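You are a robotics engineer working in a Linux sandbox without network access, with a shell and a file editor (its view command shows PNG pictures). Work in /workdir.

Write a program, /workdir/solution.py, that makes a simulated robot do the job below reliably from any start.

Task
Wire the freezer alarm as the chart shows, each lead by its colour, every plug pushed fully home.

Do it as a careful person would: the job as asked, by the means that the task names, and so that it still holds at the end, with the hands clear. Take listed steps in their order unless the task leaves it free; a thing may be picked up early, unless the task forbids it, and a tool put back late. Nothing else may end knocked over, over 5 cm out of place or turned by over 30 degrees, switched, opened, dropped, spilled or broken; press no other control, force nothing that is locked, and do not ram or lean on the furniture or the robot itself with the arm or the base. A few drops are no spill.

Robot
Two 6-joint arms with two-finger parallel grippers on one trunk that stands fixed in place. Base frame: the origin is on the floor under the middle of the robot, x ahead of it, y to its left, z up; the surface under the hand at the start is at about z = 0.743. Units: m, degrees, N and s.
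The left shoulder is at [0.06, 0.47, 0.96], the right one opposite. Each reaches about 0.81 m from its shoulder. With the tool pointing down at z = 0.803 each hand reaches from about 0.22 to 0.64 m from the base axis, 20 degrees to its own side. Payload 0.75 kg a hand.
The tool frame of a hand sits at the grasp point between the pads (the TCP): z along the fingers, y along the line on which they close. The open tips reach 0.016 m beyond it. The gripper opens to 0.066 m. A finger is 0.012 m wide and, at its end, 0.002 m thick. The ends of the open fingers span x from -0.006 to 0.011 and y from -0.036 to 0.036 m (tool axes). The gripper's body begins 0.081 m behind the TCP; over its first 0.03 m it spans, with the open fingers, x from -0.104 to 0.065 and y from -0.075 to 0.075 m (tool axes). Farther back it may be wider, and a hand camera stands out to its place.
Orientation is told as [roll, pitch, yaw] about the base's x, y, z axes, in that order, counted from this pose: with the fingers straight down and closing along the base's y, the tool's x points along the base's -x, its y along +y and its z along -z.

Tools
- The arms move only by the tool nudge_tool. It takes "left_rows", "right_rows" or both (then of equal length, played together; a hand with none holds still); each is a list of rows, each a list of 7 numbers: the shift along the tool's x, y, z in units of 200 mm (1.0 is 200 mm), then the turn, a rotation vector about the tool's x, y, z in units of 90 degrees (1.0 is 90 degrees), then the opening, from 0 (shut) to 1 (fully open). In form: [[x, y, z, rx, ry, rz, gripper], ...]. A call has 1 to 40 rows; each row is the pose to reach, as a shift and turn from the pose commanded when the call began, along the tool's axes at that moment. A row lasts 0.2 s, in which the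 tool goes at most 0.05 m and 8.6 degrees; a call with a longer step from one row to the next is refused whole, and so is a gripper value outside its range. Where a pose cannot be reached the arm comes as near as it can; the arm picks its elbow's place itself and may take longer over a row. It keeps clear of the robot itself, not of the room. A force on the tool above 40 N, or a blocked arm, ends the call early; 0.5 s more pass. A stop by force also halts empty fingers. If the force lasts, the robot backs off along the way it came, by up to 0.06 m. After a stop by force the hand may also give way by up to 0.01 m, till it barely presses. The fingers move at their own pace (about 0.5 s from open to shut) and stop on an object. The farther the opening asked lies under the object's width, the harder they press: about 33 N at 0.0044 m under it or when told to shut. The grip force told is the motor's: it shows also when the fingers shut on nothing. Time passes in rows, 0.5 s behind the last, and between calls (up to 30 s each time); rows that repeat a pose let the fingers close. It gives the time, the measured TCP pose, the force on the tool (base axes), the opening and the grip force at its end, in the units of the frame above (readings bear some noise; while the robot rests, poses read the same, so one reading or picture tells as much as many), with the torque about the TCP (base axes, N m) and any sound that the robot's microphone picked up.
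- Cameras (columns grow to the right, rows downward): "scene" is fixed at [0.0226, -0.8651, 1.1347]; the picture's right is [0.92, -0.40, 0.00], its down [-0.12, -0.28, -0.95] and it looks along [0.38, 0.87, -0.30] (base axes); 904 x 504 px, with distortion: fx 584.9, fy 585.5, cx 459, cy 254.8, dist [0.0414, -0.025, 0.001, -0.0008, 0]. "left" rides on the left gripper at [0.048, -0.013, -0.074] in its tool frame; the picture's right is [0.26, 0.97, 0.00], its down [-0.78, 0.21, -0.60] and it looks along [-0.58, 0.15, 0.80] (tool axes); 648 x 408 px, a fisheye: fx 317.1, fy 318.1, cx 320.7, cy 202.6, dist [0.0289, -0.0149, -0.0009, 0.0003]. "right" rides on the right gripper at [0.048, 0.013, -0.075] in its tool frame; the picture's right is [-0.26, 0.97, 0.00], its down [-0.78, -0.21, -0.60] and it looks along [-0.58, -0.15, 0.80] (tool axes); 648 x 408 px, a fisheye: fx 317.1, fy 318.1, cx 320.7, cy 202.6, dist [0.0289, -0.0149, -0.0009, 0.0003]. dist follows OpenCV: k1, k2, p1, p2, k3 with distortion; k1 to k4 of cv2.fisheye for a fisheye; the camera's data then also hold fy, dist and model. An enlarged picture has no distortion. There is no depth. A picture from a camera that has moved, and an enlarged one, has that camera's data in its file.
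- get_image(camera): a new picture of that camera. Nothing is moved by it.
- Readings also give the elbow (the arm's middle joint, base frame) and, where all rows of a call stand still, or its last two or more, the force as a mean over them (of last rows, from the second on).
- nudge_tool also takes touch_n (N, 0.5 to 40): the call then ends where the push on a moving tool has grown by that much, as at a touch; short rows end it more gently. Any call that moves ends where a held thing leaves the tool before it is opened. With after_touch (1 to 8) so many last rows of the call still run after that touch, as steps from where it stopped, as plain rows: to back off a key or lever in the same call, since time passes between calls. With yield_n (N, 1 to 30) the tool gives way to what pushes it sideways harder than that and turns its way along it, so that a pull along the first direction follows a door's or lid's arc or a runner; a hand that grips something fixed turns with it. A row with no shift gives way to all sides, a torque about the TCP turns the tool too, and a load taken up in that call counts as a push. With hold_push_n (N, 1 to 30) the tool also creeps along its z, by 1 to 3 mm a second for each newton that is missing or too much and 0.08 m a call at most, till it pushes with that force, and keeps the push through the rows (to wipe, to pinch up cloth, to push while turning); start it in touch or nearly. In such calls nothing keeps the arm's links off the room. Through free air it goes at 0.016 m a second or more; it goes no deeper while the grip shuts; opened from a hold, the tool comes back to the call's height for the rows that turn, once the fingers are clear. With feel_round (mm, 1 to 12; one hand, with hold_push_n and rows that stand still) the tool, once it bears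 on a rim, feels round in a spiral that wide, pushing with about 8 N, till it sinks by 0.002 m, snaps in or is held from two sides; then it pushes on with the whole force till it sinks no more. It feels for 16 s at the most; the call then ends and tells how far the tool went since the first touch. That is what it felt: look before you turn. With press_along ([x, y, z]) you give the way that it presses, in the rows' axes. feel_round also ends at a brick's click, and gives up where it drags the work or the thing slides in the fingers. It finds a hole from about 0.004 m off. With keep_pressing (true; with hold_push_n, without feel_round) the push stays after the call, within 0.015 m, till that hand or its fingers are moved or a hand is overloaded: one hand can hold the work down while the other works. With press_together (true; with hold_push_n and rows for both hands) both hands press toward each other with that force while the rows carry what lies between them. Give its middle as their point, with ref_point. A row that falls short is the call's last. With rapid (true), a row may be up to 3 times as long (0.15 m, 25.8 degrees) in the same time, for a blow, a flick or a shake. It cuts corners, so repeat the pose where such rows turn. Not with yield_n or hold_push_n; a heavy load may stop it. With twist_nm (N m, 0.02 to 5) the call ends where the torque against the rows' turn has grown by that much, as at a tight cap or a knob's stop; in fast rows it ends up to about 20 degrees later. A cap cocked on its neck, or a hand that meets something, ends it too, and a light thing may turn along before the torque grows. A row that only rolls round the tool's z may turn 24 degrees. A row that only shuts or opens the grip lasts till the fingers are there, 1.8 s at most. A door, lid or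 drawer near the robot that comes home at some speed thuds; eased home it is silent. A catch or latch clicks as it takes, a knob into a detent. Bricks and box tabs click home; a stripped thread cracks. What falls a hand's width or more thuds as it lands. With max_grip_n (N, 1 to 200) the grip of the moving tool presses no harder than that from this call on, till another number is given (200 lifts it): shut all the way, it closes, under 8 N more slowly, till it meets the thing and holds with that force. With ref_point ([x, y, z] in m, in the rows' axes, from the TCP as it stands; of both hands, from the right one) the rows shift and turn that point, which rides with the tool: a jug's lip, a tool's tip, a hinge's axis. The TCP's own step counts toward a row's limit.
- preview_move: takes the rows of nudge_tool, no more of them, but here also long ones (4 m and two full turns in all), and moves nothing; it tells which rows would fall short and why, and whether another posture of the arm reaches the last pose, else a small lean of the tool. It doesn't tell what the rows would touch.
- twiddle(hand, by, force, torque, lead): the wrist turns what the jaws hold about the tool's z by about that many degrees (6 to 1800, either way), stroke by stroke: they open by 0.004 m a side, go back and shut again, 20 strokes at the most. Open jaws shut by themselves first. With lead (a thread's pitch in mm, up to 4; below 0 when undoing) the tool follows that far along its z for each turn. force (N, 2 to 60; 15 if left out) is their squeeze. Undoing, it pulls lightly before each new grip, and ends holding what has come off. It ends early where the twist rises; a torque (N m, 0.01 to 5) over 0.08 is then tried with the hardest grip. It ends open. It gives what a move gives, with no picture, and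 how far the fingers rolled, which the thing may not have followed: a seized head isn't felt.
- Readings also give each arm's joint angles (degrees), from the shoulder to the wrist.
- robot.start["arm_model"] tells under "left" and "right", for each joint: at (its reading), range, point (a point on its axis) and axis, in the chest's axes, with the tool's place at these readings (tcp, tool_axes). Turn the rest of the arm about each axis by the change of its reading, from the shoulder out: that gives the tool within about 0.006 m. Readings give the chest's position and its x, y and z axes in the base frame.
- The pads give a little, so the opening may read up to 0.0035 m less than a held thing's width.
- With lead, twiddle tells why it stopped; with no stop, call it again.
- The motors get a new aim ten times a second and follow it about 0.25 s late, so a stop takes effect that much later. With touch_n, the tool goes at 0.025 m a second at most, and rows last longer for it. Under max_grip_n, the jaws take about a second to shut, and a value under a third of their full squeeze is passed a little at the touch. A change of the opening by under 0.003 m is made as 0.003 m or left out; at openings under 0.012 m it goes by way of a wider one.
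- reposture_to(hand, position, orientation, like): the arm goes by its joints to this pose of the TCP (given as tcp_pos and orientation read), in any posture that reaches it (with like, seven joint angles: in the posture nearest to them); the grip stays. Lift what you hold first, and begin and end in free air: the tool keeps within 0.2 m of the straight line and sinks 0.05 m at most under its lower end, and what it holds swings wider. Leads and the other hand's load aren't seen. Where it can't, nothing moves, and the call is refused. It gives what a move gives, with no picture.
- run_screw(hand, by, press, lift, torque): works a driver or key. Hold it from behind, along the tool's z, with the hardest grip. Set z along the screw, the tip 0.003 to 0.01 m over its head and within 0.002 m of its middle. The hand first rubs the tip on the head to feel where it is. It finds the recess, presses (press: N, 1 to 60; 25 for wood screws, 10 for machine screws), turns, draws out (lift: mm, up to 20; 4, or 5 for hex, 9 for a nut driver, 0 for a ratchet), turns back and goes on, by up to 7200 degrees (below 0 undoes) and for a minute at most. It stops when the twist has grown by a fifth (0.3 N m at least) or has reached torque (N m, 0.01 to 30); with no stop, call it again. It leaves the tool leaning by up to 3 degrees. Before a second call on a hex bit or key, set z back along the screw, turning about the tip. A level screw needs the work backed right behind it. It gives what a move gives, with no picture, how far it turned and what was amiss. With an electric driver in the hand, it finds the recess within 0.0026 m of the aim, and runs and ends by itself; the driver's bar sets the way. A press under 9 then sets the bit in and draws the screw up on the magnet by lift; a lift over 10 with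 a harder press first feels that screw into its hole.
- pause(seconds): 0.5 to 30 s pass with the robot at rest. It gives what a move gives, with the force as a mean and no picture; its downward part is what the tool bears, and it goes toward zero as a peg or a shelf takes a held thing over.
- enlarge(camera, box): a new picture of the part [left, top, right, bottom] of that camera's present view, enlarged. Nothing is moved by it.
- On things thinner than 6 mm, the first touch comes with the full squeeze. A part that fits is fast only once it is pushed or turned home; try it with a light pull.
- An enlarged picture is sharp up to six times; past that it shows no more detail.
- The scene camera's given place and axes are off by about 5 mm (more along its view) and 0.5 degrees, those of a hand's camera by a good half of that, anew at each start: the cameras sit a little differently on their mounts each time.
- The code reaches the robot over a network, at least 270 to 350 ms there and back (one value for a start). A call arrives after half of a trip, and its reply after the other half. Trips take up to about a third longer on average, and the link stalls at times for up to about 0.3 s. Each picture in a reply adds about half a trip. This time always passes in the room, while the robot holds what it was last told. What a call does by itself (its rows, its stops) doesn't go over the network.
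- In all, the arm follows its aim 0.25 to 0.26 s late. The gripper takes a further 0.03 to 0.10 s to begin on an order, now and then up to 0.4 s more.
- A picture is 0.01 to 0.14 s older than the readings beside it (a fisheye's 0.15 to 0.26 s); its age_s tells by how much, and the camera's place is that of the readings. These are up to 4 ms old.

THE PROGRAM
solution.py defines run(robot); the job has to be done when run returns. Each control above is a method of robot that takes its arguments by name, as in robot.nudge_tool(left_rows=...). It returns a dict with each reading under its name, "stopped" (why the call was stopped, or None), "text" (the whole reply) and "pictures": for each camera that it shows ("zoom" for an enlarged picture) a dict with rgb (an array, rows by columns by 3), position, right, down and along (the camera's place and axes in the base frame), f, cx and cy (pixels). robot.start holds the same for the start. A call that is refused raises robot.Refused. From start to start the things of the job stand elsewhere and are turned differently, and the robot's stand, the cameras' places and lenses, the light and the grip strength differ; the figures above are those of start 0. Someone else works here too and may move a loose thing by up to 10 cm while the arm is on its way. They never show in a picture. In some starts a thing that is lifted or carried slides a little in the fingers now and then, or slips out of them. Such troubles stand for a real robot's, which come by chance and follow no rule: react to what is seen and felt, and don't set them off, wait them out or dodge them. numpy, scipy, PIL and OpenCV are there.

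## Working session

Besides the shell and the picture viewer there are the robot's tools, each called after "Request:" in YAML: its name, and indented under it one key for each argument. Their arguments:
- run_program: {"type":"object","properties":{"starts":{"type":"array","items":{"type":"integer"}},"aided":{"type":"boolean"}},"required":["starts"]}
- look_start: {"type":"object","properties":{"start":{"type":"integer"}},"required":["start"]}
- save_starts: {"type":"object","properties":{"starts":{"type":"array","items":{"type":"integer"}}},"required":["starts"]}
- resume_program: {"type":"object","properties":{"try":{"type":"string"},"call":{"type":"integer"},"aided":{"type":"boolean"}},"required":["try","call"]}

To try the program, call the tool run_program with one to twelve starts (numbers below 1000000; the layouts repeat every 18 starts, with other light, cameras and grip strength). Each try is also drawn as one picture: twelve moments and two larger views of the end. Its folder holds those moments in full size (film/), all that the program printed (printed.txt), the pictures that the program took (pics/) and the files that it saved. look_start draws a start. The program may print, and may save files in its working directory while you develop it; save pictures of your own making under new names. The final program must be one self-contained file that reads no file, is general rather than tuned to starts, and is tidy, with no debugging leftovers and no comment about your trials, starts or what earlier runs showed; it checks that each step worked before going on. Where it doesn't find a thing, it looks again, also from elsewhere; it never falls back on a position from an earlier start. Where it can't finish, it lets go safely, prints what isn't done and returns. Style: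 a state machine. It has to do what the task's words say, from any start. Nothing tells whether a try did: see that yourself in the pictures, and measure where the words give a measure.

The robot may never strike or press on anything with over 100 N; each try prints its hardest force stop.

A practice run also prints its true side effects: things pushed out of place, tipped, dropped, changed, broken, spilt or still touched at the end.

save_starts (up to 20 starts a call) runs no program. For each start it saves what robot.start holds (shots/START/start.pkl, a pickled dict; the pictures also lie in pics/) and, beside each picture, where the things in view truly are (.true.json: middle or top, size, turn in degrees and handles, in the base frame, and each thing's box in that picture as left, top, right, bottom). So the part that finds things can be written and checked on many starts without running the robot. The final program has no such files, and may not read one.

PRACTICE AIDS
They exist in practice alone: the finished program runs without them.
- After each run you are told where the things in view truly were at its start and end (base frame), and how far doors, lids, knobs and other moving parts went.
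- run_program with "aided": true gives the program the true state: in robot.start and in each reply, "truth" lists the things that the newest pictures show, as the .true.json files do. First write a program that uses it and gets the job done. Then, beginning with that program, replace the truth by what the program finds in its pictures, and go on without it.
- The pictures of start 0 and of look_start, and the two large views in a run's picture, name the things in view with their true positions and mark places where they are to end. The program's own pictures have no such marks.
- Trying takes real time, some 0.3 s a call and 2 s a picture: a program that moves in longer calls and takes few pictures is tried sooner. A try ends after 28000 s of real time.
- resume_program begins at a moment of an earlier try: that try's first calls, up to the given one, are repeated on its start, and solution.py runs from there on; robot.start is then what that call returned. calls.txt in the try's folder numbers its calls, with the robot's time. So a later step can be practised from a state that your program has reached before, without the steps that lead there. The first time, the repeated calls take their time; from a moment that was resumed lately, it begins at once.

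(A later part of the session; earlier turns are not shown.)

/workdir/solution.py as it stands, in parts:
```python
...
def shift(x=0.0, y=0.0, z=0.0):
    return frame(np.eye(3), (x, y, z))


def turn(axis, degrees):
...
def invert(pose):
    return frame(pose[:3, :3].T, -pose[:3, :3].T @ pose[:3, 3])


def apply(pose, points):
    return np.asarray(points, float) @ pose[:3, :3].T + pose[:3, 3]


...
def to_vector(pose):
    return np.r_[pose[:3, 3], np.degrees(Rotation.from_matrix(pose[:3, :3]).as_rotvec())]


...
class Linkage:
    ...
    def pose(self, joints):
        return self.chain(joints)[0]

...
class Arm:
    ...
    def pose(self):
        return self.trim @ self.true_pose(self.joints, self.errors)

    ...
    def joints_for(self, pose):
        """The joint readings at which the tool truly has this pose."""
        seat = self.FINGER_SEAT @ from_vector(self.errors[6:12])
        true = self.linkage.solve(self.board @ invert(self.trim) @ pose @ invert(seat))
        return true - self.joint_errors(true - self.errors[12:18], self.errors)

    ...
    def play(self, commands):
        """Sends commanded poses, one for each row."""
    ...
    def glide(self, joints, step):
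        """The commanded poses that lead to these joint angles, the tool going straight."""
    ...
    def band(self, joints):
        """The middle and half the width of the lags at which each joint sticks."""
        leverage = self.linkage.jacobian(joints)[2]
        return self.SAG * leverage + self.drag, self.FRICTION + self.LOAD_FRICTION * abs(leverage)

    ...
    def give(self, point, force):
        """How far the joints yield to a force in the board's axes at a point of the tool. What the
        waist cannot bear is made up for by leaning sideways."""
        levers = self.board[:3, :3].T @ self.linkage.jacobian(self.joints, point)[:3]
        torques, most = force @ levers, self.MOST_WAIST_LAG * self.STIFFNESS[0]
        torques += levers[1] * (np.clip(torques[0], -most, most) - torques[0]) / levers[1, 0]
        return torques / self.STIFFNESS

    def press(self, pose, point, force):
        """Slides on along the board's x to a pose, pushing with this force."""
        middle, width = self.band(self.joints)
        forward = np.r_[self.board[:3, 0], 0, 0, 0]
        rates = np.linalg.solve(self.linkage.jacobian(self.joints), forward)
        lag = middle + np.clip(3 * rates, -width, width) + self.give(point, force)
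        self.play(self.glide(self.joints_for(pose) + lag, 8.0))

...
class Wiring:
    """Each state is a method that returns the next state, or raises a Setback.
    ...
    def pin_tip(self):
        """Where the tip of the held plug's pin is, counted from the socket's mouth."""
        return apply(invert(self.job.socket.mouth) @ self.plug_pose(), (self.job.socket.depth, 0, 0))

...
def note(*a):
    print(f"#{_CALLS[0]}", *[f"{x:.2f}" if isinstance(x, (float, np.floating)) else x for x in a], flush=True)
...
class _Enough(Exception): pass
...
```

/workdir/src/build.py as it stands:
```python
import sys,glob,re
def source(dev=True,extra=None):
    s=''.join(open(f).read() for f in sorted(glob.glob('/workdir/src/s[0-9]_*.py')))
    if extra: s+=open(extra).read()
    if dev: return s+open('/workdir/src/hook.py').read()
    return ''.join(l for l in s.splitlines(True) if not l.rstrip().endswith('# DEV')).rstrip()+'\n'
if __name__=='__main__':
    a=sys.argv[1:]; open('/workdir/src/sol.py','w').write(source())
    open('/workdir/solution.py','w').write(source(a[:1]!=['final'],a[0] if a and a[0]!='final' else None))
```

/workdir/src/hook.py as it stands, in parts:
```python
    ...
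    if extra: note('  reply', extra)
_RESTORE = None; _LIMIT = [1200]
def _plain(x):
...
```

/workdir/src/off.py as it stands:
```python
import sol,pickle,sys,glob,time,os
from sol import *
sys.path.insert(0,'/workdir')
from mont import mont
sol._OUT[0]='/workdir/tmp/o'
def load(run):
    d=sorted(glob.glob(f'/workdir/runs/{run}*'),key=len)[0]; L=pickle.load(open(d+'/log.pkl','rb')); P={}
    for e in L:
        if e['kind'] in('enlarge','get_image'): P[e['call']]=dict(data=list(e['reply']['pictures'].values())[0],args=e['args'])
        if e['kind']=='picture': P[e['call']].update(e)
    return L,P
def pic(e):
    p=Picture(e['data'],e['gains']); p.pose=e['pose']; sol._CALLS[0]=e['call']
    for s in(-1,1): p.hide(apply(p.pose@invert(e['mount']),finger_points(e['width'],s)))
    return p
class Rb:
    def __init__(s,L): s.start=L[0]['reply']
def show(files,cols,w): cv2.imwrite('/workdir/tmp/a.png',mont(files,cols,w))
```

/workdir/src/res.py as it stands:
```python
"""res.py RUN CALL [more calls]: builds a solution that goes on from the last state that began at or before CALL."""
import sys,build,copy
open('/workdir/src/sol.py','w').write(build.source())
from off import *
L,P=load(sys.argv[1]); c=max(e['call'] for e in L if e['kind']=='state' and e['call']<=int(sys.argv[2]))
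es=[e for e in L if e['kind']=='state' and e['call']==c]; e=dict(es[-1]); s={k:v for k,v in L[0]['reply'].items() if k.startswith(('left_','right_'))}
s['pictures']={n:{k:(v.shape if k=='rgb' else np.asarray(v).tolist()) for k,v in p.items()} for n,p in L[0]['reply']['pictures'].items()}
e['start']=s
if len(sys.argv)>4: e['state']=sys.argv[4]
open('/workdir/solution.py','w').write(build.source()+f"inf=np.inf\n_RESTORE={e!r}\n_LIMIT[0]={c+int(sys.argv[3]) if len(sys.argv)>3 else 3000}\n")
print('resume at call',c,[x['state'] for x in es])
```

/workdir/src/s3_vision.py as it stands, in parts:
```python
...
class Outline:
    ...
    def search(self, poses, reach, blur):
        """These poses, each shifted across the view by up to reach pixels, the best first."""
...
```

View /workdir/tmp/a.png

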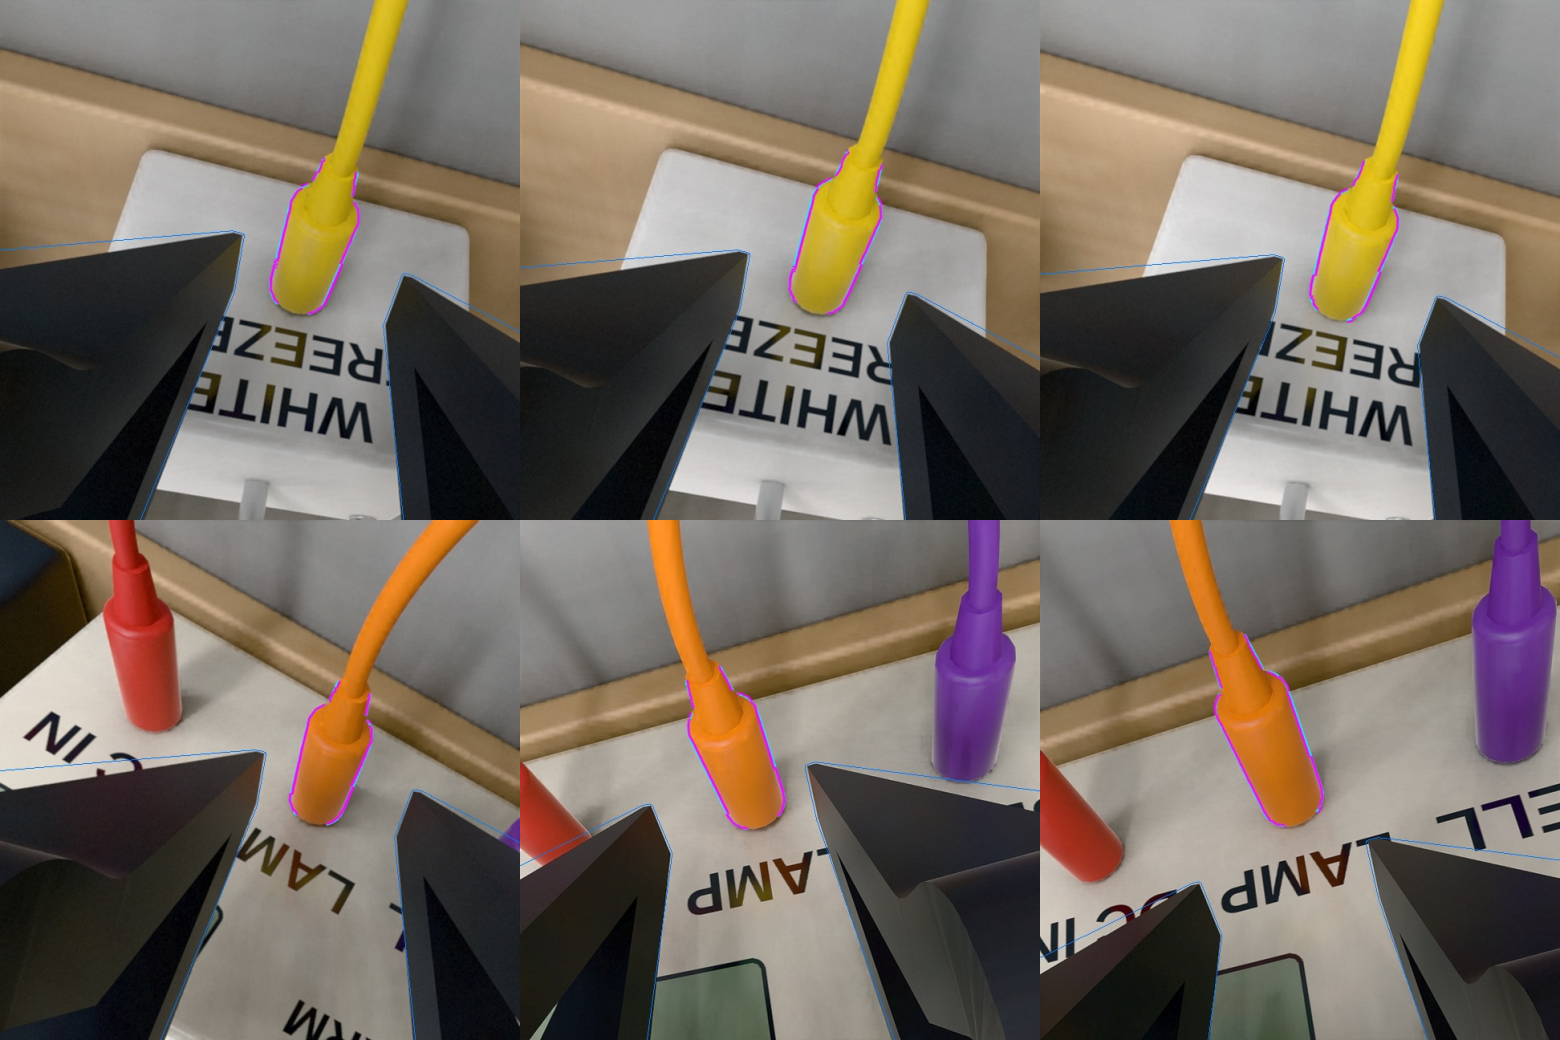

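```bash
cd /workdir/src; python3 res.py 026_start4 711 30; cat >> ../solution.py <<'E'
_check=Wiring.check
def _creep(self):
    for wait in (0,10,20,30,60,120,120):
        for _ in range((wait+29)//30): self.robot.pause(seconds=min(30,wait))
        note('waited',wait); _check(self)
    raise _Enough()
Wiring.check=_creep
E
cat > e4.py <<'E'

def _swing(arm, pose, point, force, axis, degrees):
    middle, width = arm.band(arm.joints)
    lag = middle + arm.give(point, force)
    pivot = shift(*apply(pose, point)); rest = arm.joints_for(pose)
    sw = [arm.joints_for(pivot @ turn(axis, degrees * side) @ invert(pivot) @ pose) for side in (1, 1, 0, -1, -1, 0)]
    way = np.clip(3 * (sw[0] - rest), -width, width)
    sw = [q + lag + way * s for q, s in zip(sw, (1, 1, -1, -1, -1, 1))]
    arm.play(arm.glide(sw[0], 15.0) + [arm.linkage.pose(q) for q in sw[1:]])
_K = [0]
def _push(self):
    arm, socket = self.job.arm, self.job.socket
    depth = self.pin_tip()[0]
    mouth = shift(-depth) @ arm.pose
    deepest = min(socket.depth + 6, depth + self.gaps.get(socket, np.inf) + 3.5)
    since_snap = 0
    for force in (2, 4, 6, 8) + (10,) * 4 + (14,) * 4 + (18,) * 4 + (22,) * 4:
        pivot = apply(self.held, (socket.depth - np.clip(depth / 2, 0, 8), 0, 0))
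        if force < 6: arm.press(shift(depth + 1) @ mouth, pivot, np.array([force, 0, 0])); kind = 'press'
        else:
            _K[0] += force >= 10
            kind = ('z', 1.8) if force < 10 else (('z', 1.8), ('y', 2.0), ('z', 3.0), ('x', 5.0))[_K[0] % 4]
            _swing(arm, shift(depth + 1) @ mouth, pivot, np.array([force, 0, 0]), *kind)
        advance = self.pin_tip()[0] - depth
        depth += advance
        since_snap += since_snap > 0 or "snap" in arm.heard
        note("  push", float(force), self.pin_tip(), "F", arm.force, "w", arm.width, kind, 'adv', advance, 'ang', to_vector(arm.pose @ invert(mouth))[3:], arm.heard)
        if depth > 4: self.gaps[socket] = np.inf
        elif force >= (8 if depth < 2.5 else 16): return self.back_off
        if since_snap >= 3 or depth > deepest or arm.force > 35: break
    return self.release
_push.__name__ = 'push'
Wiring.push = _push
E
```

```text
resume at call 711 ['check']
```

Request:
resume_program:
  try: "026_start4"
  call: 711
  aided: true

```text
start 4: the program ran to its end; ended at 1445 s after 20 calls; force stops 0; side effects: none; picture: runs/027_start4/film.png
truly, at the start (base frame, m): green lead middle [0.282, -0.104, 0.752]; green plug middle [0.332, 0.145, 0.756], turned -11.0 degrees; green plug middle [0.233, -0.354, 0.756], turned 169.0 degrees; yellow lead middle [0.416, 0.17, 0.752]; yellow plug middle [0.444, 0.382, 0.756], turned -8.0 degrees; yellow plug middle [0.387, -0.042, 0.756], turned 172.0 degrees; purple lead middle [0.382, 0.036, 0.752]; purple plug middle [0.382, 0.289, 0.756], turned 0.0 degrees; purple plug middle [0.379, -0.218, 0.756], turned 178.0 degrees; orange lead middle [0.341, 0.115, 0.752]; orange plug middle [0.38, 0.416, 0.756], turned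 -7.0 degrees; orange plug middle [0.302, -0.187, 0.756], turned 173.0 degrees; red lead middle [0.352, -0.133, 0.752]; red plug middle [0.395, 0.114, 0.756], turned -13.0 degrees; red plug middle [0.311, -0.382, 0.756], turned 170.0 degrees
truly, at the end (base frame, m): green lead middle [0.397, -0.019, 0.771]; green plug middle [0.541, 0.082, 0.794], turned -103.0 degrees; green plug middle [0.478, -0.181, 0.794], turned -103.0 degrees; yellow lead middle [0.449, 0.15, 0.771]; yellow plug middle [0.571, 0.208, 0.795], turned -104.0 degrees; yellow plug middle [0.53, 0.038, 0.794], turned -103.0 degrees; purple lead middle [0.379, -0.129, 0.766]; purple plug middle [0.52, -0.006, 0.794], turned -103.0 degrees; purple plug middle [0.455, -0.278, 0.794], turned -103.0 degrees; orange lead middle [0.439, 0.176, 0.767]; orange plug middle [0.603, 0.345, 0.795], turned -103.0 degrees; orange plug middle [0.508, -0.049, 0.794], turned -104.0 degrees; red lead middle [0.359, -0.2, 0.771]; red plug middle [0.497, -0.093, 0.794], turned -103.0 degrees; red plug middle [0.43, -0.375, 0.794], turned -104.0 degrees; wiring chart middle [0.762, -0.026, 0.931], turned -109.0 degrees
#711 STATE _creep
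#711 waited 0
#712 labels 220 support 1.00 moved [ 0.07 -0.09 -0.11  0.01 -0.01 -0.01]
#712 plug yellow support 0.82 filled 1.00 moved [ 3.39  0.24 -0.   -0.   -0.   -0.47]
#712 SEATED the WHITE FREEZER box [ 1.39  0.24 -0.   -0.   -0.   -0.47]
#713 waited 10
#714 labels 220 support 1.00 moved [ 0.07 -0.09 -0.12  0.01 -0.01 -0.01]
#714 plug yellow support 0.82 filled 1.00 moved [ 3.38  0.24 -0.   -0.   -0.   -0.48]
#714 SEATED the WHITE FREEZER box [ 1.38  0.24 -0.   -0.   -0.   -0.48]
#715 waited 20
#716 labels 220 support 1.00 moved [ 0.02 -0.11 -0.15  0.01 -0.01 -0.01]
#716 plug yellow support 0.81 filled 1.00 moved [ 3.37  0.24 -0.   -0.   -0.   -0.47]
#716 SEATED the WHITE FREEZER box [ 1.37  0.24 -0.   -0.   -0.   -0.47]
#717 waited 30
#718 labels 220 support 1.00 moved [ 0.05 -0.11 -0.18  0.01 -0.01 -0.01]
#718 plug yellow support 0.80 filled 1.00 moved [ 3.39  0.24 -0.   -0.   -0.   -0.45]
#718 SEATED the WHITE FREEZER box [ 1.39  0.24 -0.   -0.   -0.   -0.45]
#720 waited 60
#721 labels 220 support 1.00 moved [ 0.16  0.06 -0.2   0.01 -0.01 -0.01]
#721 plug yellow support 0.74 filled 1.00 moved [ 3.44  0.21 -0.   -0.   -0.   -0.52]
#721 SEATED the WHITE FREEZER box [ 1.44  0.21 -0.   -0.   -0.   -0.52]
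#725 waited 120
#726 labels 220 support 1.00 moved [ 0.2   0.02 -0.14  0.01 -0.01 -0.01]
#726 plug yellow support 0.75 filled 1.00 moved [ 3.44  0.23 -0.   -0.   -0.   -0.51]
#726 SEATED the WHITE FREEZER box [ 1.44  0.23 -0.   -0.   -0.   -0.51]
#730 waited 120
#731 labels 220 support 1.00 moved [ 0.14  0.08 -0.21  0.01 -0.01 -0.01]
#731 plug yellow support 0.73 filled 1.00 moved [ 3.44  0.22 -0.   -0.   -0.   -0.51]
#731 SEATED the WHITE FREEZER box [ 1.44  0.22 -0.   -0.   -0.   -0.51]
DEV LIMIT
real 200 cpu 3
```

```bash
cd /workdir/src; ls ../runs | tail -3; echo "_LIMIT_OVERRIDE = 230" >> e4.py; sed -i 's/_LIMIT = \[1200\]/_LIMIT = [globals().get("_LIMIT_OVERRIDE", 1200)]/' hook.py; python3 build.py e4.py; tail -3 e4.py; grep -n "_LIMIT" ../solution.py
```

```text
026_start5
026_start6
027_start4
_push.__name__ = 'push'
Wiring.push = _push
_LIMIT_OVERRIDE = 230
1743:_LIMIT_OVERRIDE = 230
1755:_RESTORE = None; _LIMIT = [globals().get("_LIMIT_OVERRIDE", 1200)]
1779:    if _CALLS[0] > _LIMIT[0] and state.__name__ == 'scan': raise _Enough()
```

Request:
run_program:
  starts: [1,2,3,5,6]
  aided: true

```text
start 1: the program ran to its end; ended at 387 s after 246 calls; force stops 0; side effects: none; picture: runs/028_start1/film.png
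truly, at the start (base frame, m): green lead middle [0.375, -0.113, 0.739]; green plug middle [0.304, 0.131, 0.741], turned -163.0 degrees; green plug middle [0.429, -0.361, 0.741], turned 13.0 degrees; yellow lead middle [0.376, 0.101, 0.737]; yellow plug middle [0.352, 0.314, 0.741], turned 9.0 degrees; yellow plug middle [0.397, -0.112, 0.741], turned -174.0 degrees; purple lead middle [0.447, -0.026, 0.737]; purple plug middle [0.453, 0.228, 0.741], turned -1.0 degrees; purple plug middle [0.444, -0.28, 0.741], turned 179.0 degrees; orange lead middle [0.28, 0.132, 0.737]; orange plug middle [0.247, 0.434, 0.741], turned 6.0 degrees; orange plug middle [0.312, -0.17, 0.741], turned -174.0 degrees; red lead middle [0.339, -0.082, 0.737]; red plug middle [0.316, 0.162, 0.741], turned 22.0 degrees; red plug middle [0.317, -0.332, 0.741], turned 175.0 degrees
truly, at the end (base frame, m): green lead middle [0.406, -0.116, 0.749]; green plug middle [0.518, 0.06, 0.779], turned 94.0 degrees; green plug middle [0.419, -0.36, 0.741], turned 8.0 degrees; yellow lead middle [0.376, 0.101, 0.737]; yellow plug middle [0.352, 0.314, 0.741], turned 9.0 degrees; yellow plug middle [0.398, -0.112, 0.741], turned -174.0 degrees; purple lead middle [0.422, -0.176, 0.755]; purple plug middle [0.525, -0.029, 0.779], turned -86.0 degrees; purple plug middle [0.546, -0.309, 0.779], turned -86.0 degrees; orange lead middle [0.28, 0.132, 0.737]; orange plug middle [0.247, 0.434, 0.741], turned 6.0 degrees; orange plug middle [0.312, -0.17, 0.741], turned -174.0 degrees; red lead middle [0.339, -0.082, 0.737]; red plug middle [0.316, 0.162, 0.741], turned 22.0 degrees; red plug middle [0.317, -0.332, 0.741], turned 175.0 degrees; wiring chart middle [0.776, -0.006, 0.916], turned -82.0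 degrees
6 -0.02 -0.01 -0.  ]
#221 TIP [-10.07   1.43  -0.61] was [-9.83  1.39 -0.65] angles [ 0.14 -0.09]
#222   step -6.50 [-6.81 -0.77 -0.49] aim [0. 0.]
#223   step -4 [-3.65  1.11  0.05] aim [0. 0.]
#224   step -1.80 [-1.92  0.03 -0.43] aim [0. 0.]
#225   step 2.50 [3.89 0.03 0.74] aim [0. 0.]
#226 plug green support 0.90 filled 0.96 moved [-0.06  0.41  0.02 -0.    0.07 -0.03]
#226 held: tips at [-14.42  -0.42  -1.74] tilt 30.02 width 11.80
#226 labels 90 support 0.96 moved [ 0.62  0.52  0.39 -0.06 -0.01  0.01]
#226 TIP [ 3.39 -0.41  0.46] was [ 3.62 -0.39  0.59] angles [ 0.25 -0.3 ]
#226 STATE push
#227   push 2.00 [ 3.59 -0.36  1.12] F 12.81 w 11.80 press adv 0.19 ang [-0.    0.44 -0.02] 
#228   push 4.00 [ 3.62 -0.3   1.09] F 9.44 w 11.80 press adv 0.03 ang [-0.15  0.26  0.39] 
#229   push 6.00 [ 7.    0.56 -0.08] F 9.37 w 11.80 ('z', 1.8) adv 3.38 ang [ 0.06 -0.09 -0.23] 
#230   push 8.00 [10.28  0.51 -0.06] F 15.54 w 11.80 ('z', 1.8) adv 3.28 ang [ 0.46  0.02 -0.23] 
#231   push 10.00 [11.92  0.63  0.09] F 16.03 w 11.80 ('x', 5.0) adv 1.65 ang [ 0.12  0.02 -0.04] 
#232   push 10.00 [12.62  0.17 -0.23] F 24.69 w 11.80 ('z', 1.8) adv 0.70 ang [0.14 0.17 0.62] 
#233   push 10.00 [12.76  0.12 -0.5 ] F 22.01 w 11.80 ('y', 2.0) adv 0.14 ang [ 0.21 -0.06  0.2 ] 
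#234   push 10.00 [13.04  0.18 -0.44] F 18.59 w 11.80 ('z', 3.0) adv 0.28 ang [ 0.37  0.03 -0.01] 
#235   push 14.00 [13.4   0.39  0.09] F 21.86 w 11.80 ('x', 5.0) adv 0.36 ang [-0.05  0.25  0.32] 
#236   push 14.00 [13.47  0.26  0.15] F 18.92 w 11.80 ('z', 1.8) adv 0.07 ang [ 0.17 -0.   -0.49] 
#237   push 14.00 [13.72  0.28  0.13] F 14.35 w 11.80 ('y', 2.0) adv 0.26 ang [ 0.34 -0.21 -0.58] 
#238   push 14.00 [14.17  0.37 -0.03] F 20.43 w 11.80 ('z', 3.0) adv 0.45 ang [ 0.18  0.12 -0.12] 
#239   push 18.00 [15.44  0.42  0.16] F 23.11 w 11.80 ('x', 5.0) adv 1.27 ang [ 0.26 -0.08 -0.16] 
#240   reply ['heard: snap']
#240   push 18.00 [16.11  0.28  0.06] F 27.16 w 11.80 ('z', 1.8) adv 0.67 ang [ 0.1  -0.06  0.13] snap
#241   push 18.00 [17.76  0.21 -0.07] F 23.63 w 11.80 ('y', 2.0) adv 1.65 ang [ 0.17 -0.17 -0.03] 
#242   push 18.00 [18.08  0.19 -0.17] F 23.81 w 11.80 ('z', 3.0) adv 0.32 ang [ 0.48  0.01 -0.35] 
#242 STATE release
#245 STATE check
#246 labels 90 support 0.95 moved [ 0.43  0.41  0.3  -0.04 -0.01  0.01]
#246 plug green support 0.59 filled 1.00 moved [ 3.27 -0.03 -0.    0.   -0.   -0.75]
#246 SEATED the alarm's A [ 1.27 -0.03 -0.    0.   -0.   -0.75]
#246 STATE scan
DEV LIMIT
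real 544 cpu 22

start 2: the program ran to its end; ended at 385 s after 232 calls; force stops 0; side effects: none; picture: runs/028_start2/film.png
truly, at the start (base frame, m): green lead middle [0.381, -0.259, 0.744]; green plug middle [0.378, -0.005, 0.748], turned 1.0 degrees; green plug middle [0.386, -0.513, 0.748], turned -179.0 degrees; yellow lead middle [0.437, -0.058, 0.744]; yellow plug middle [0.443, 0.155, 0.748], turned -1.0 degrees; yellow plug middle [0.432, -0.272, 0.748], turned 179.0 degrees; purple lead middle [0.53, -0.181, 0.744]; purple plug middle [0.526, 0.072, 0.748], turned 1.0 degrees; purple plug middle [0.536, -0.435, 0.748], turned -179.0 degrees; orange lead middle [0.299, -0.086, 0.744]; orange plug middle [0.296, 0.218, 0.748], turned 1.0 degrees; orange plug middle [0.304, -0.39, 0.748], turned -179.0 degrees; red lead middle [0.398, -0.164, 0.744]; red plug middle [0.403, 0.088, 0.748], turned -1.0 degrees; red plug middle [0.393, -0.415, 0.748], turned 179.0 degrees
truly, at the end (base frame, m): green lead middle [0.381, -0.259, 0.744]; green plug middle [0.378, -0.005, 0.748], turned 1.0 degrees; green plug middle [0.386, -0.513, 0.748], turned -179.0 degrees; yellow lead middle [0.441, -0.031, 0.755]; yellow plug middle [0.559, 0.105, 0.787], turned -90.0 degrees; yellow plug middle [0.426, -0.235, 0.748], turned -170.0 degrees; purple lead middle [0.446, -0.255, 0.764]; purple plug middle [0.56, -0.115, 0.787], turned -90.0 degrees; purple plug middle [0.561, -0.395, 0.786], turned -90.0 degrees; orange lead middle [0.299, -0.086, 0.744]; orange plug middle [0.296, 0.218, 0.748], turned 1.0 degrees; orange plug middle [0.304, -0.39, 0.748], turned -179.0 degrees; red lead middle [0.399, -0.164, 0.744]; red plug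 middle [0.403, 0.088, 0.748], turned -1.0 degrees; red plug middle [0.393, -0.415, 0.748], turned 179.0 degrees; wiring chart middle [0.839, -0.066, 0.923], turned -85.0 degrees
01 -0.01]
#207 TIP [-22.92   0.25  -2.24] was [-22.27   0.67  -1.88] angles [1.64 0.46]
#207 STATE align
#208   step -17 [-18.64   0.48  -2.76] aim [0. 0.]
#209   step -14 [-14.79   0.97  -1.44] aim [0. 0.]
#210   step -11.50 [-11.76  -0.04  -1.36] aim [0. 0.]
#211   step -9 [-9.01  0.56 -1.1 ] aim [0. 0.]
#212 plug yellow support 0.83 filled 1.00 moved [-0.94  0.16  0.56  0.    0.02  0.65]
#212 held: tips at [-11.91  -0.02  -4.17] tilt 23.26 width 11.60
#212 labels 220 support 0.98 moved [ 0.1   0.04 -0.11  0.01  0.   -0.01]
#212 TIP [-9.55  1.15 -0.04] was [-8.79  0.66 -0.77] angles [-0.18  0.  ]
#213   step -6.50 [-6.63  0.4   0.13] aim [0. 0.]
#214   step -4 [-3.1   0.25 -0.67] aim [0. 0.]
#215   step -1.80 [-1.99 -0.28 -0.47] aim [0. 0.]
#216   step 2.50 [ 0.54 -0.71 -0.89] aim [0. 0.]
#217 plug yellow support 0.86 filled 1.00 moved [-0.05  0.16  0.26  0.   -0.64  0.58]
#217 held: tips at [-11.91  -0.04  -4.3 ] tilt 22.62 width 11.60
#217 labels 220 support 0.98 moved [-0.07  0.02 -0.03 -0.    0.01  0.  ]
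#217 TIP [ 0.67 -0.99 -0.05] was [ 0.55 -1.   -0.39] angles [-0.67  0.05]
#217 STATE push
#218   push 2.00 [1.81 0.38 0.34] F 10.46 w 11.60 press adv 1.13 ang [0.25 0.26 0.18] 
#219   push 4.00 [2.11 0.32 0.24] F 12.73 w 11.60 press adv 0.31 ang [0.35 0.26 0.02] 
#220   push 6.00 [5.65 0.43 0.13] F 15.59 w 11.60 ('z', 1.8) adv 3.53 ang [ 0.19 -0.24  0.03] 
#221   push 8.00 [8.47 0.34 0.25] F 16.43 w 11.60 ('z', 1.8) adv 2.82 ang [ 0.31  0.05 -0.39] 
#222   push 10.00 [9.49 0.67 1.26] F 19.34 w 11.60 ('x', 5.0) adv 1.03 ang [0.21 0.04 0.08] 
#223   push 10.00 [10.2   0.23  1.04] F 25.29 w 11.60 ('z', 1.8) adv 0.70 ang [0.2  0.23 0.3 ] 
#224   push 10.00 [11.01  0.17  0.33] F 21.54 w 11.60 ('y', 2.0) adv 0.81 ang [ 0.22 -0.25 -0.03] 
#225   push 10.00 [11.39  0.16  0.24] F 24.58 w 11.60 ('z', 3.0) adv 0.39 ang [0.12 0.23 0.17] 
#226   reply ['heard: snap']
#226   push 14.00 [13.84  0.4   1.27] F 23.58 w 11.60 ('x', 5.0) adv 2.45 ang [ 0.25 -0.17 -0.1 ] snap
#227   push 14.00 [15.44  0.02  0.71] F 27.15 w 11.60 ('z', 1.8) adv 1.60 ang [ 0.06 -0.08  0.14] 
#228   push 14.00 [16.49  0.36  0.34] F 26.80 w 11.60 ('y', 2.0) adv 1.05 ang [0.62 0.22 0.1 ] 
#228 STATE release
#231 STATE check
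#232 labels 220 support 0.99 moved [ 0.05  0.49 -0.11  0.    0.01 -0.01]
#232 plug yellow support 0.71 filled 1.00 moved [ 2.67  0.19  0.    0.   -0.   -0.09]
#232 SEATED the WHITE FREEZER box [ 0.67  0.19  0.    0.   -0.   -0.09]
#232 STATE scan
DEV LIMIT
real 521 cpu 18

start 3: the program ran to its end; ended at 444 s after 277 calls; force stops 0; side effects: none; picture: runs/028_start3/film.png
truly, at the start (base frame, m): green lead middle [0.289, -0.074, 0.745]; green plug middle [0.269, 0.179, 0.749], turned 5.0 degrees; green plug middle [0.31, -0.327, 0.749], turned -175.0 degrees; yellow lead middle [0.412, 0.181, 0.745]; yellow plug middle [0.363, 0.389, 0.749], turned 13.0 degrees; yellow plug middle [0.46, -0.028, 0.749], turned -167.0 degrees; purple lead middle [0.402, -0.042, 0.746]; purple plug middle [0.363, 0.206, 0.749], turned 15.0 degrees; purple plug middle [0.429, -0.292, 0.749], turned -165.0 degrees; orange lead middle [0.253, 0.134, 0.745]; orange plug middle [0.245, 0.438, 0.749], turned 1.0 degrees; orange plug middle [0.26, -0.17, 0.749], turned -179.0 degrees; red lead middle [0.408, -0.049, 0.745]; red plug middle [0.319, 0.185, 0.749], turned 10.0 degrees; red plug middle [0.491, -0.285, 0.749], turned -166.0 degrees
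truly, at the end (base frame, m): green lead middle [0.289, -0.074, 0.745]; green plug middle [0.269, 0.179, 0.749], turned 5.0 degrees; green plug middle [0.31, -0.327, 0.749], turned -175.0 degrees; yellow lead middle [0.355, 0.121, 0.763]; yellow plug middle [0.446, 0.222, 0.787], turned -82.0 degrees; yellow plug middle [0.472, 0.049, 0.787], turned -81.0 degrees; purple lead middle [0.381, -0.071, 0.748]; purple plug middle [0.371, 0.178, 0.749], turned 7.0 degrees; purple plug middle [0.435, -0.292, 0.749], turned -129.0 degrees; orange lead middle [0.253, 0.134, 0.745]; orange plug middle [0.245, 0.438, 0.749], turned 1.0 degrees; orange plug middle [0.26, -0.17, 0.749], turned -179.0 degrees; red lead middle [0.403, -0.235, 0.762]; red plug middle [0.489, -0.085, 0.788], turned -82.0 degrees; red plug middle [0.531, -0.372, 0.788], turned -82.0 degrees; wiring chart middle [0.733, 0.099, 0.924], turned -80.0 degrees
73 filled 1.00 moved [-1.58  0.19  0.76  0.    1.18  0.35]
#254 held: tips at [-13.37  -0.11  -3.22] tilt 29.80 width 11.70
#254 labels 220 support 0.94 moved [ 0.48  0.12  0.42 -0.   -0.01 -0.01]
#254 TIP [-23.9   -0.51  -0.75] was [-21.84  -0.42  -0.79] angles [0.97 0.72]
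#254 STATE align
#255   step -17 [-16.41  -0.55  -0.32] aim [0. 0.]
#256   step -14 [-13.07  -0.29  -0.28] aim [0. 0.]
#257   step -11.50 [-11.76  -0.62  -0.22] aim [0. 0.]
#258   step -9 [-9.38 -0.5  -0.4 ] aim [0. 0.]
#259 plug yellow support 0.92 filled 1.00 moved [-0.09  0.21 -0.03  0.    0.17  0.38]
#259 held: tips at [-13.27  -0.12  -3.23] tilt 29.96 width 11.70
#259 labels 220 support 0.95 moved [ 0.46 -0.05  0.42  0.   -0.   -0.01]
#259 TIP [-9.68 -0.54 -0.75] was [-9.61 -0.73 -0.69] angles [0.23 0.1 ]
#260   step -6.50 [-6.73 -0.35 -0.67] aim [0. 0.]
#261   step -4 [-3.64  0.45 -0.87] aim [0. 0.]
#262   step -1.80 [-2.12  0.13 -0.97] aim [0. 0.]
#263   step 2.50 [2.67 0.54 0.16] aim [0. 0.]
#264 plug yellow support 0.86 filled 1.00 moved [ 0.29  0.23  0.03  0.   -0.38  0.3 ]
#264 held: tips at [-13.59  -0.15  -3.17] tilt 29.58 width 11.70
#264 labels 220 support 0.97 moved [ 0.47 -0.    0.37 -0.   -0.   -0.01]
#264 TIP [2.65 0.22 0.16] was [ 2.36  0.27 -0.01] angles [-0.07  0.02]
#264 STATE push
#265   push 2.00 [3.81 0.35 0.82] F 3.83 w 11.70 press adv 1.16 ang [ 0.01 -0.   -0.03] 
#266   push 4.00 [4.39 0.53 0.65] F 8.86 w 11.70 press adv 0.58 ang [ 0.02  0.1  -0.04] 
#267   push 6.00 [7.87 0.77 0.68] F 6.84 w 11.70 ('z', 1.8) adv 3.47 ang [ 0.06 -0.11 -0.28] 
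#268   push 8.00 [9.9  0.71 0.79] F 11.41 w 11.70 ('z', 1.8) adv 2.03 ang [-0.19  0.03 -0.04] 
#269   push 10.00 [11.47  0.82  0.55] F 14.41 w 11.70 ('x', 5.0) adv 1.57 ang [-0.21 -0.08 -0.04] 
#270   push 10.00 [13.38  0.79  0.52] F 11.73 w 11.70 ('z', 1.8) adv 1.91 ang [-0.4  -0.17 -0.13] 
#271   reply ['heard: snap']
#271   push 10.00 [15.23  0.81  0.63] F 11.50 w 11.70 ('y', 2.0) adv 1.85 ang [ 0.11 -0.09 -0.25] snap
#272   push 10.00 [15.47  0.68  0.52] F 18.25 w 11.70 ('z', 3.0) adv 0.24 ang [ 0.11 -0.09 -0.06] 
#273   push 14.00 [15.42  0.85  0.39] F 20.54 w 11.70 ('x', 5.0) adv -0.05 ang [-0.12  0.15  0.09] 
#273 STATE release
#276 STATE check
#277 labels 220 support 1.00 moved [ 0.47  0.19  0.28  0.02 -0.01 -0.01]
#277 plug yellow support 0.77 filled 1.00 moved [ 3.05  0.2   0.   -0.    0.   -0.32]
#277 SEATED the WHITE FREEZER box [ 1.05  0.2   0.   -0.    0.   -0.32]
#277 STATE scan
DEV LIMIT
real 585 cpu 26

start 5: the program ran to its end; ended at 382 s after 235 calls; force stops 0; side effects: none; picture: runs/028_start5/film.png
truly, at the start (base frame, m): green lead middle [0.344, -0.165, 0.733]; green plug middle [0.33, 0.089, 0.737], turned 3.0 degrees; green plug middle [0.362, -0.418, 0.737], turned -176.0 degrees; yellow lead middle [0.451, 0.107, 0.733]; yellow plug middle [0.472, 0.32, 0.737], turned -6.0 degrees; yellow plug middle [0.43, -0.106, 0.737], turned 174.0 degrees; purple lead middle [0.481, -0.073, 0.733]; purple plug middle [0.488, 0.181, 0.737], turned -1.0 degrees; purple plug middle [0.477, -0.327, 0.737], turned 179.0 degrees; orange lead middle [0.316, -0.022, 0.733]; orange plug middle [0.323, 0.282, 0.737], turned -1.0 degrees; orange plug middle [0.31, -0.326, 0.737], turned 179.0 degrees; red lead middle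 [0.423, -0.143, 0.733]; red plug middle [0.412, 0.108, 0.737], turned 3.0 degrees; red plug middle [0.434, -0.395, 0.737], turned -177.0 degrees
truly, at the end (base frame, m): green lead middle [0.344, -0.165, 0.733]; green plug middle [0.33, 0.089, 0.737], turned 3.0 degrees; green plug middle [0.362, -0.418, 0.737], turned -176.0 degrees; yellow lead middle [0.429, 0.095, 0.745]; yellow plug middle [0.539, 0.22, 0.776], turned -92.0 degrees; yellow plug middle [0.432, -0.108, 0.737], turned -178.0 degrees; purple lead middle [0.417, -0.137, 0.751]; purple plug middle [0.534, 0.0, 0.776], turned -91.0 degrees; purple plug middle [0.527, -0.28, 0.776], turned -92.0 degrees; orange lead middle [0.316, -0.022, 0.733]; orange plug middle [0.323, 0.282, 0.737], turned -1.0 degrees; orange plug middle [0.31, -0.326, 0.737], turned 179.0 degrees; red lead middle [0.423, -0.143, 0.734]; red plug middle [0.414, 0.108, 0.737], turned 1.0 degrees; red plug middle [0.435, -0.395, 0.737], turned -177.0 degrees; wiring chart middle [0.786, 0.059, 0.912], turned -96.0 degrees
 [-23.17  -0.18  -0.85] was [-21.6   -0.65  -0.4 ] angles [1.24 0.59]
#210 STATE align
#211   step -17 [-16.71  -0.25  -0.37] aim [0. 0.]
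#212   step -14 [-14.13   0.78  -1.23] aim [0. 0.]
#213   step -11.50 [-11.54  -0.63  -0.44] aim [0. 0.]
#214   step -9 [-9.2   0.23 -0.56] aim [0. 0.]
#215 plug yellow support 0.91 filled 1.00 moved [-0.18  0.2   0.09  0.    0.09  0.58]
#215 held: tips at [-12.09  -0.08  -3.45] tilt 30.09 width 11.50
#215 labels 220 support 0.97 moved [ 0.31 -0.24  0.44  0.01 -0.   -0.01]
#215 TIP [-8.97  0.1  -0.48] was [-8.98  0.23 -0.69] angles [-0.15 -0.13]
#216   step -6.50 [-6.58  0.28 -0.29] aim [0. 0.]
#217   step -4 [-4.07 -0.63  0.45] aim [0. 0.]
#218   step -1.80 [-1.27  0.84  0.25] aim [0. 0.]
#219   step 2.50 [ 1.32 -0.08 -0.46] aim [0. 0.]
#220 plug yellow support 0.88 filled 1.00 moved [ 0.21  0.19  0.03  0.   -0.38  0.47]
#220 held: tips at [-12.32  -0.09  -3.4 ] tilt 29.71 width 11.50
#220 labels 220 support 0.98 moved [ 0.26  0.06  0.25  0.    0.   -0.01]
#220 TIP [ 1.71 -0.07 -0.31] was [ 1.45  0.26 -0.63] angles [-0.2  -0.26]
#220 STATE push
#221   push 2.00 [ 1.65 -0.13 -0.13] F 10.46 w 11.50 press adv -0.07 ang [ 0.2   0.15 -0.14] 
#222   push 4.00 [3.09 0.53 0.88] F 9.82 w 11.50 press adv 1.44 ang [ 0.21 -0.05 -0.14] 
#223   push 6.00 [4.86 0.4  0.83] F 10.21 w 11.50 ('z', 1.8) adv 1.78 ang [ 0.03 -0.13 -0.35] 
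#224   push 8.00 [7.96 0.54 1.01] F 10.10 w 11.50 ('z', 1.8) adv 3.09 ang [ 0.09 -0.08 -0.32] 
#225   push 10.00 [9.59 0.65 0.48] F 14.14 w 11.50 ('y', 2.0) adv 1.63 ang [ 0.18 -0.18 -0.26] 
#226   push 10.00 [10.17  0.51  0.37] F 14.88 w 11.50 ('z', 3.0) adv 0.58 ang [ 0.18 -0.18 -0.17] 
#227   push 10.00 [10.75  0.67  0.54] F 17.13 w 11.80 ('x', 5.0) adv 0.58 ang [-0.19  0.17  0.11] 
#228   push 10.00 [11.52  0.51  0.16] F 20.66 w 11.80 ('z', 1.8) adv 0.77 ang [ 0.1  -0.18  0.18] 
#229   reply ['heard: snap']
#229   push 14.00 [13.44  0.56  0.64] F 15.68 w 11.80 ('y', 2.0) adv 1.91 ang [ 0.49 -0.09 -0.38] snap
#230   push 14.00 [14.88  0.78  0.63] F 20.47 w 11.80 ('z', 3.0) adv 1.45 ang [ 0.26 -0.23  0.17] 
#231   push 14.00 [15.02  0.94  0.67] F 20.40 w 11.80 ('x', 5.0) adv 0.13 ang [0.04 0.23 0.45] 
#231 STATE release
#234 STATE check
#235 labels 220 support 1.00 moved [ 0.43 -0.26  0.61  0.    0.   -0.  ]
#235 plug yellow support 0.76 filled 1.00 moved [ 2.83  0.28  0.    0.   -0.   -0.04]
#235 SEATED the WHITE FREEZER box [ 0.83  0.28  0.    0.   -0.   -0.04]
#235 STATE scan
DEV LIMIT
real 530 cpu 20

start 6: the program ran to its end; ended at 413 s after 259 calls; force stops 0; side effects: none; picture: runs/028_start6/film.png
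truly, at the start (base frame, m): green lead middle [0.452, 0.012, 0.749]; green plug middle [0.449, 0.264, 0.753], turned -1.0 degrees; green plug middle [0.466, -0.239, 0.753], turned 177.0 degrees; yellow lead middle [0.381, 0.135, 0.749]; yellow plug middle [0.385, 0.349, 0.753], turned -6.0 degrees; yellow plug middle [0.388, -0.079, 0.753], turned -178.0 degrees; purple lead middle [0.427, -0.152, 0.751]; purple plug middle [0.497, 0.088, 0.753], turned -26.0 degrees; purple plug middle [0.386, -0.403, 0.753], turned 167.0 degrees; orange lead middle [0.325, 0.169, 0.749]; orange plug middle [0.397, 0.465, 0.753], turned -15.0 degrees; orange plug middle [0.254, -0.126, 0.753], turned 166.0 degrees; red lead middle [0.337, -0.046, 0.75]; red plug middle [0.274, 0.193, 0.753], turned 32.0 degrees; red plug middle [0.354, -0.297, 0.753], turned -178.0 degrees; wiring chart middle [0.77, -0.085, 0.927], turned -95.0 degrees
truly, at the end (base frame, m): green lead middle [0.37, 0.002, 0.75]; green plug middle [0.437, 0.24, 0.753], turned -33.0 degrees; green plug middle [0.388, -0.245, 0.753], turned -158.0 degrees; yellow lead middle [0.396, 0.145, 0.758]; yellow plug middle [0.381, 0.345, 0.753], turned 0.0 degrees; yellow plug middle [0.517, 0.039, 0.791], turned -93.0 degrees; purple lead middle [0.424, -0.095, 0.776]; purple plug middle [0.514, -0.006, 0.791], turned -93.0 degrees; purple plug middle [0.499, -0.285, 0.791], turned -94.0 degrees; orange lead middle [0.325, 0.169, 0.749]; orange plug middle [0.397, 0.465, 0.753], turned -15.0 degrees; orange plug middle [0.254, -0.126, 0.753], turned 166.0 degrees; red lead middle [0.336, -0.046, 0.75]; red plug middle [0.274, 0.193, 0.753], turned 31.0 degrees; red plug middle [0.353, -0.297, 0.753], turned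 -178.0 degrees; wiring chart middle [0.77, -0.085, 0.927], turned -95.0 degrees
 filled 0.91 moved [-0.16  0.29 -0.47  0.   -1.13  0.  ]
#233 held: tips at [-11.63  -0.29  -2.29] tilt 35.87 width 11.50
#233 STATE carry
#238 plug yellow support 0.89 filled 1.00 moved [-1.16 -0.03  0.38 -0.    0.33 -0.18]
#238 held: tips at [-10.46  -0.    -2.73] tilt 36.20 width 11.20
#238 labels 45 support 1.00 moved [-0.27  0.81 -0.14  0.01 -0.    0.  ]
#238 TIP [-23.27  -1.11  -0.57] was [-22.39   0.06  -1.01] angles [ 0.34 -0.27]
#238 STATE align
#239   step -17 [-16.91  -0.93   0.05] aim [0. 0.]
#240   step -14 [-14.6   -0.26  -1.13] aim [0. 0.]
#241   step -11.50 [-12.66  -0.32  -1.37] aim [0. 0.]
#242   step -9 [-8.31  0.56 -0.74] aim [0. 0.]
#243 plug yellow support 0.89 filled 1.00 moved [-0.2   0.07  0.02  0.    0.34  0.22]
#243 held: tips at [-10.24  -0.03  -2.81] tilt 36.54 width 11.20
#243 labels 45 support 0.93 moved [-0.2   0.75 -0.25 -0.01 -0.01  0.  ]
#243 TIP [-8.6   1.08 -0.76] was [-8.32  0.81 -0.81] angles [0.51 0.14]
#244   step -6.50 [-6.41  0.34 -1.33] aim [0. 0.]
#245   step -4 [-4.02 -0.15  0.17] aim [0. 0.]
#246   step -1.80 [-1.73 -0.79  0.86] aim [0. 0.]
#247   step 2.50 [ 1.46 -1.13  0.04] aim [0. 0.]
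#248 plug yellow support 0.82 filled 1.00 moved [ 0.3   0.13 -0.01  0.   -0.43  0.27]
#248 held: tips at [-10.57  -0.08  -2.71] tilt 36.11 width 11.20
#248 labels 45 support 0.85 moved [-0.17  0.71 -0.07  0.01  0.    0.  ]
#248 TIP [ 1.54 -0.92 -0.15] was [ 1.26 -1.02 -0.06] angles [ 0.02 -0.03]
#248 STATE push
#249   push 2.00 [ 2.02 -0.94 -0.07] F 5.04 w 11.20 press adv 0.47 ang [ 0.06  0.25 -0.08] 
#250   push 4.00 [ 4.13 -0.23  1.02] F 12.74 w 11.20 press adv 2.12 ang [ 0.14  0.14 -0.12] 
#251   push 6.00 [ 8.98 -0.28  1.82] F 11.57 w 11.20 ('z', 1.8) adv 4.85 ang [-0.11 -0.39 -0.48] 
#252   push 8.00 [11.43 -0.59  0.63] F 17.32 w 11.50 ('z', 1.8) adv 2.45 ang [ 0.05 -0.11 -0.39] 
#253   reply ['heard: snap']
#253   push 10.00 [14.2  -0.36  1.04] F 12.93 w 11.20 ('x', 5.0) adv 2.77 ang [-0.12 -0.42 -0.4 ] snap
#254   push 10.00 [16.21 -0.36  0.31] F 19.01 w 11.50 ('z', 1.8) adv 2.01 ang [ 0.21 -0.02  0.11] 
#255   push 10.00 [16.63 -0.56  0.37] F 20.57 w 11.50 ('y', 2.0) adv 0.43 ang [ 0.45 -0.14 -0.21] 
#255 STATE release
#257   TIGHT PATH 3.59
#258 STATE check
#259 labels 45 support 0.91 moved [-0.11  0.61 -0.24  0.01 -0.02  0.02]
#259 plug yellow support 0.67 filled 1.00 moved [ 3.05  0.16  0.    0.   -0.    0.08]
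#259 SEATED the alarm's B [ 1.05  0.16  0.    0.   -0.    0.08]
#259 STATE scan
DEV LIMIT
real 586 cpu 25
```

```bash
cd /workdir; python3 - <<'E'
import re,glob
for d in sorted(glob.glob('runs/028_*')):
    s=''
    for l in open(d+'/printed.txt'):
        if ' JOB ' in l: s+='\n'+re.sub(r'\.\d+','',l.split('->')[1].split('along')[0]).replace(' the','')
        m=re.search(r"push (\S+) \[ *(\S+).*\('(.)', (\d).*adv (\S+)",l)
        if m: s+=f" {m[1][:-3]}{m[3].upper() if m[4]=='3' else m[3]}{float(m[5]):+.1f}"+('*' if 'snap' in l else '')
        if 'SEATED' in l: s+=' S='+l.split('[')[1].split()[0]
    print(d,s)
E
```

```text
runs/028_start1 
 BELL box right tilt 24 roll 0  6z+1.0 8z+3.3 10y+2.0 10Z+0.7 10x+1.7 10z+0.2 14y+1.3 14Z+2.0* 14x+0.8 14z+0.1 S=1.09
 alarm's BELL right tilt 37 roll -8  6z+2.5 8z+2.5 10y+1.6 10Z+0.8 10x+0.4 10z+0.4 14y+1.0 14Z+1.4 14x+0.7 14z+0.4 18y+0.9* 18Z+1.9 S=0.88
 alarm's A left tilt 30 roll 16 
 alarm's A left tilt 30 roll 0  6z+3.4 8z+3.3 10x+1.6 10z+0.7 10y+0.1 10Z+0.3 14x+0.4 14z+0.1 14y+0.3 14Z+0.5 18x+1.3 18z+0.7* 18y+1.6 18Z+0.3 S=1.27
runs/028_start2 
 BELL box right tilt 18 roll 16  6z+1.3 8z+1.9 10y+3.1 10Z+0.4 10x+1.9 10z+0.1 14y+1.2 14Z+0.5 14x+0.9 14z+0.2 18y+0.7 18Z+0.6 18x+2.0 18z+0.1 22y+2.5* 22Z+0.5 S=0.53
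 alarm's BELL right tilt 30 roll -16  6z+2.0 8z+1.8 10x+2.4 10z+0.4 10y+0.8 10Z+0.7 14x+0.7 14z+0.4 14y+0.5 14Z+1.2 18x+1.5 18z+1.4 18y+1.8* S=0.11 6z+0.2 8z+0.1 10Z+0.3 10x+0.3 10z+0.2 10y+0.3 14Z+0.4 14x+0.0 14z+0.2 14y+0.1 18Z+0.5 18x+0.1 18z+0.3 18y+0.2 22Z+0.8 S=1.23
 WHITE FREEZER box left tilt 24 roll 0  6z+3.5 8z+2.8 10x+1.0 10z+0.7 10y+0.8 10Z+0.4 14x+2.5* 14z+1.6 14y+1.1 S=0.67
runs/028_start3 
 BATTERY box right tilt 18 roll 16  6z+0.1 8z+0.3 10y+2.0 10Z+0.4 10x+1.2 10z+0.1 14y+1.7 14Z+0.4 14x+0.8 14z+0.2* 18y+1.5 18Z-0.1 S=0.84
 alarm's DC IN right tilt 30 roll 0  6z+2.1 8z+1.4 10x+1.9 10z+0.5 10y+1.5* 10Z+0.9 14x+0.3 S=1.83
 alarm's B right tilt -12 roll 30 
 alarm's B left tilt 30 roll 0  6z+3.7 8z+1.1 10z+0.8 10y+0.2 10Z+0.4 10x+0.7 14z+2.2* 14y+1.0 14Z+0.3 S=0.68
 WHITE FREEZER box left tilt 30 roll 0  6z+3.5 8z+2.0 10x+1.6 10z+1.9 10y+1.9* 10Z+0.2 14x-0.1 S=1.05
runs/028_start5 
 BELL box right tilt 18 roll 16  6z+1.5 8z+1.6 10y+2.5 10Z+0.9 10x+0.9 10z+0.2 14y+1.1 14Z+0.8 14x+1.5 14z+0.0 18y+0.9* 18Z-0.1 18x+0.2 S=-0.61 6z+0.2 8z+0.2 10z+0.3 10y+0.3 10Z+0.4 10x+0.2 14z+0.2 14y-0.1 14Z+0.3 14x+0.2 18z+0.3 18y+0.0 18Z+0.6 18x+0.3 22z+0.4 22y+0.2 22Z+0.6 22x+0.5 S=0.49
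 alarm's BELL left tilt 24 roll -16  6z+1.9 8z+3.0 10z+1.2 10y+1.1 10Z+0.5 10x+1.0 14z+0.8 14y+1.8 14Z+1.1* 14x+1.6 18z+1.4 S=0.59
 WHITE FREEZER box left tilt 30 roll 0  6z+1.8 8z+3.1 10y+1.6 10Z+0.6 10x+0.6 10z+0.8 14y+1.9* 14Z+1.4 14x+0.1 S=0.83
runs/028_start6 
 alarm's BELL left tilt 18 roll -24 
 alarm's BELL left tilt 30 roll 0  6z+2.2 8z+2.1 10y+1.6 10Z+0.9 10x+0.5 10z+0.0 14y+0.9 14Z+0.6 14x+0.9 14z+0.4 18y+1.6* 18Z+1.2 18x+0.6 S=0.8
 BELL box right tilt 30 roll 0  6z+4.5 8z+1.8 10z+3.0* 10y+1.2 10Z+0.5 S=0.52
 BLACK FREEZER box right tilt 24 roll 16 
 alarm's B left tilt 37 roll 0  6z+4.8 8z+2.5 10x+2.8* 10z+2.0 10y+0.4 S=1.05
```

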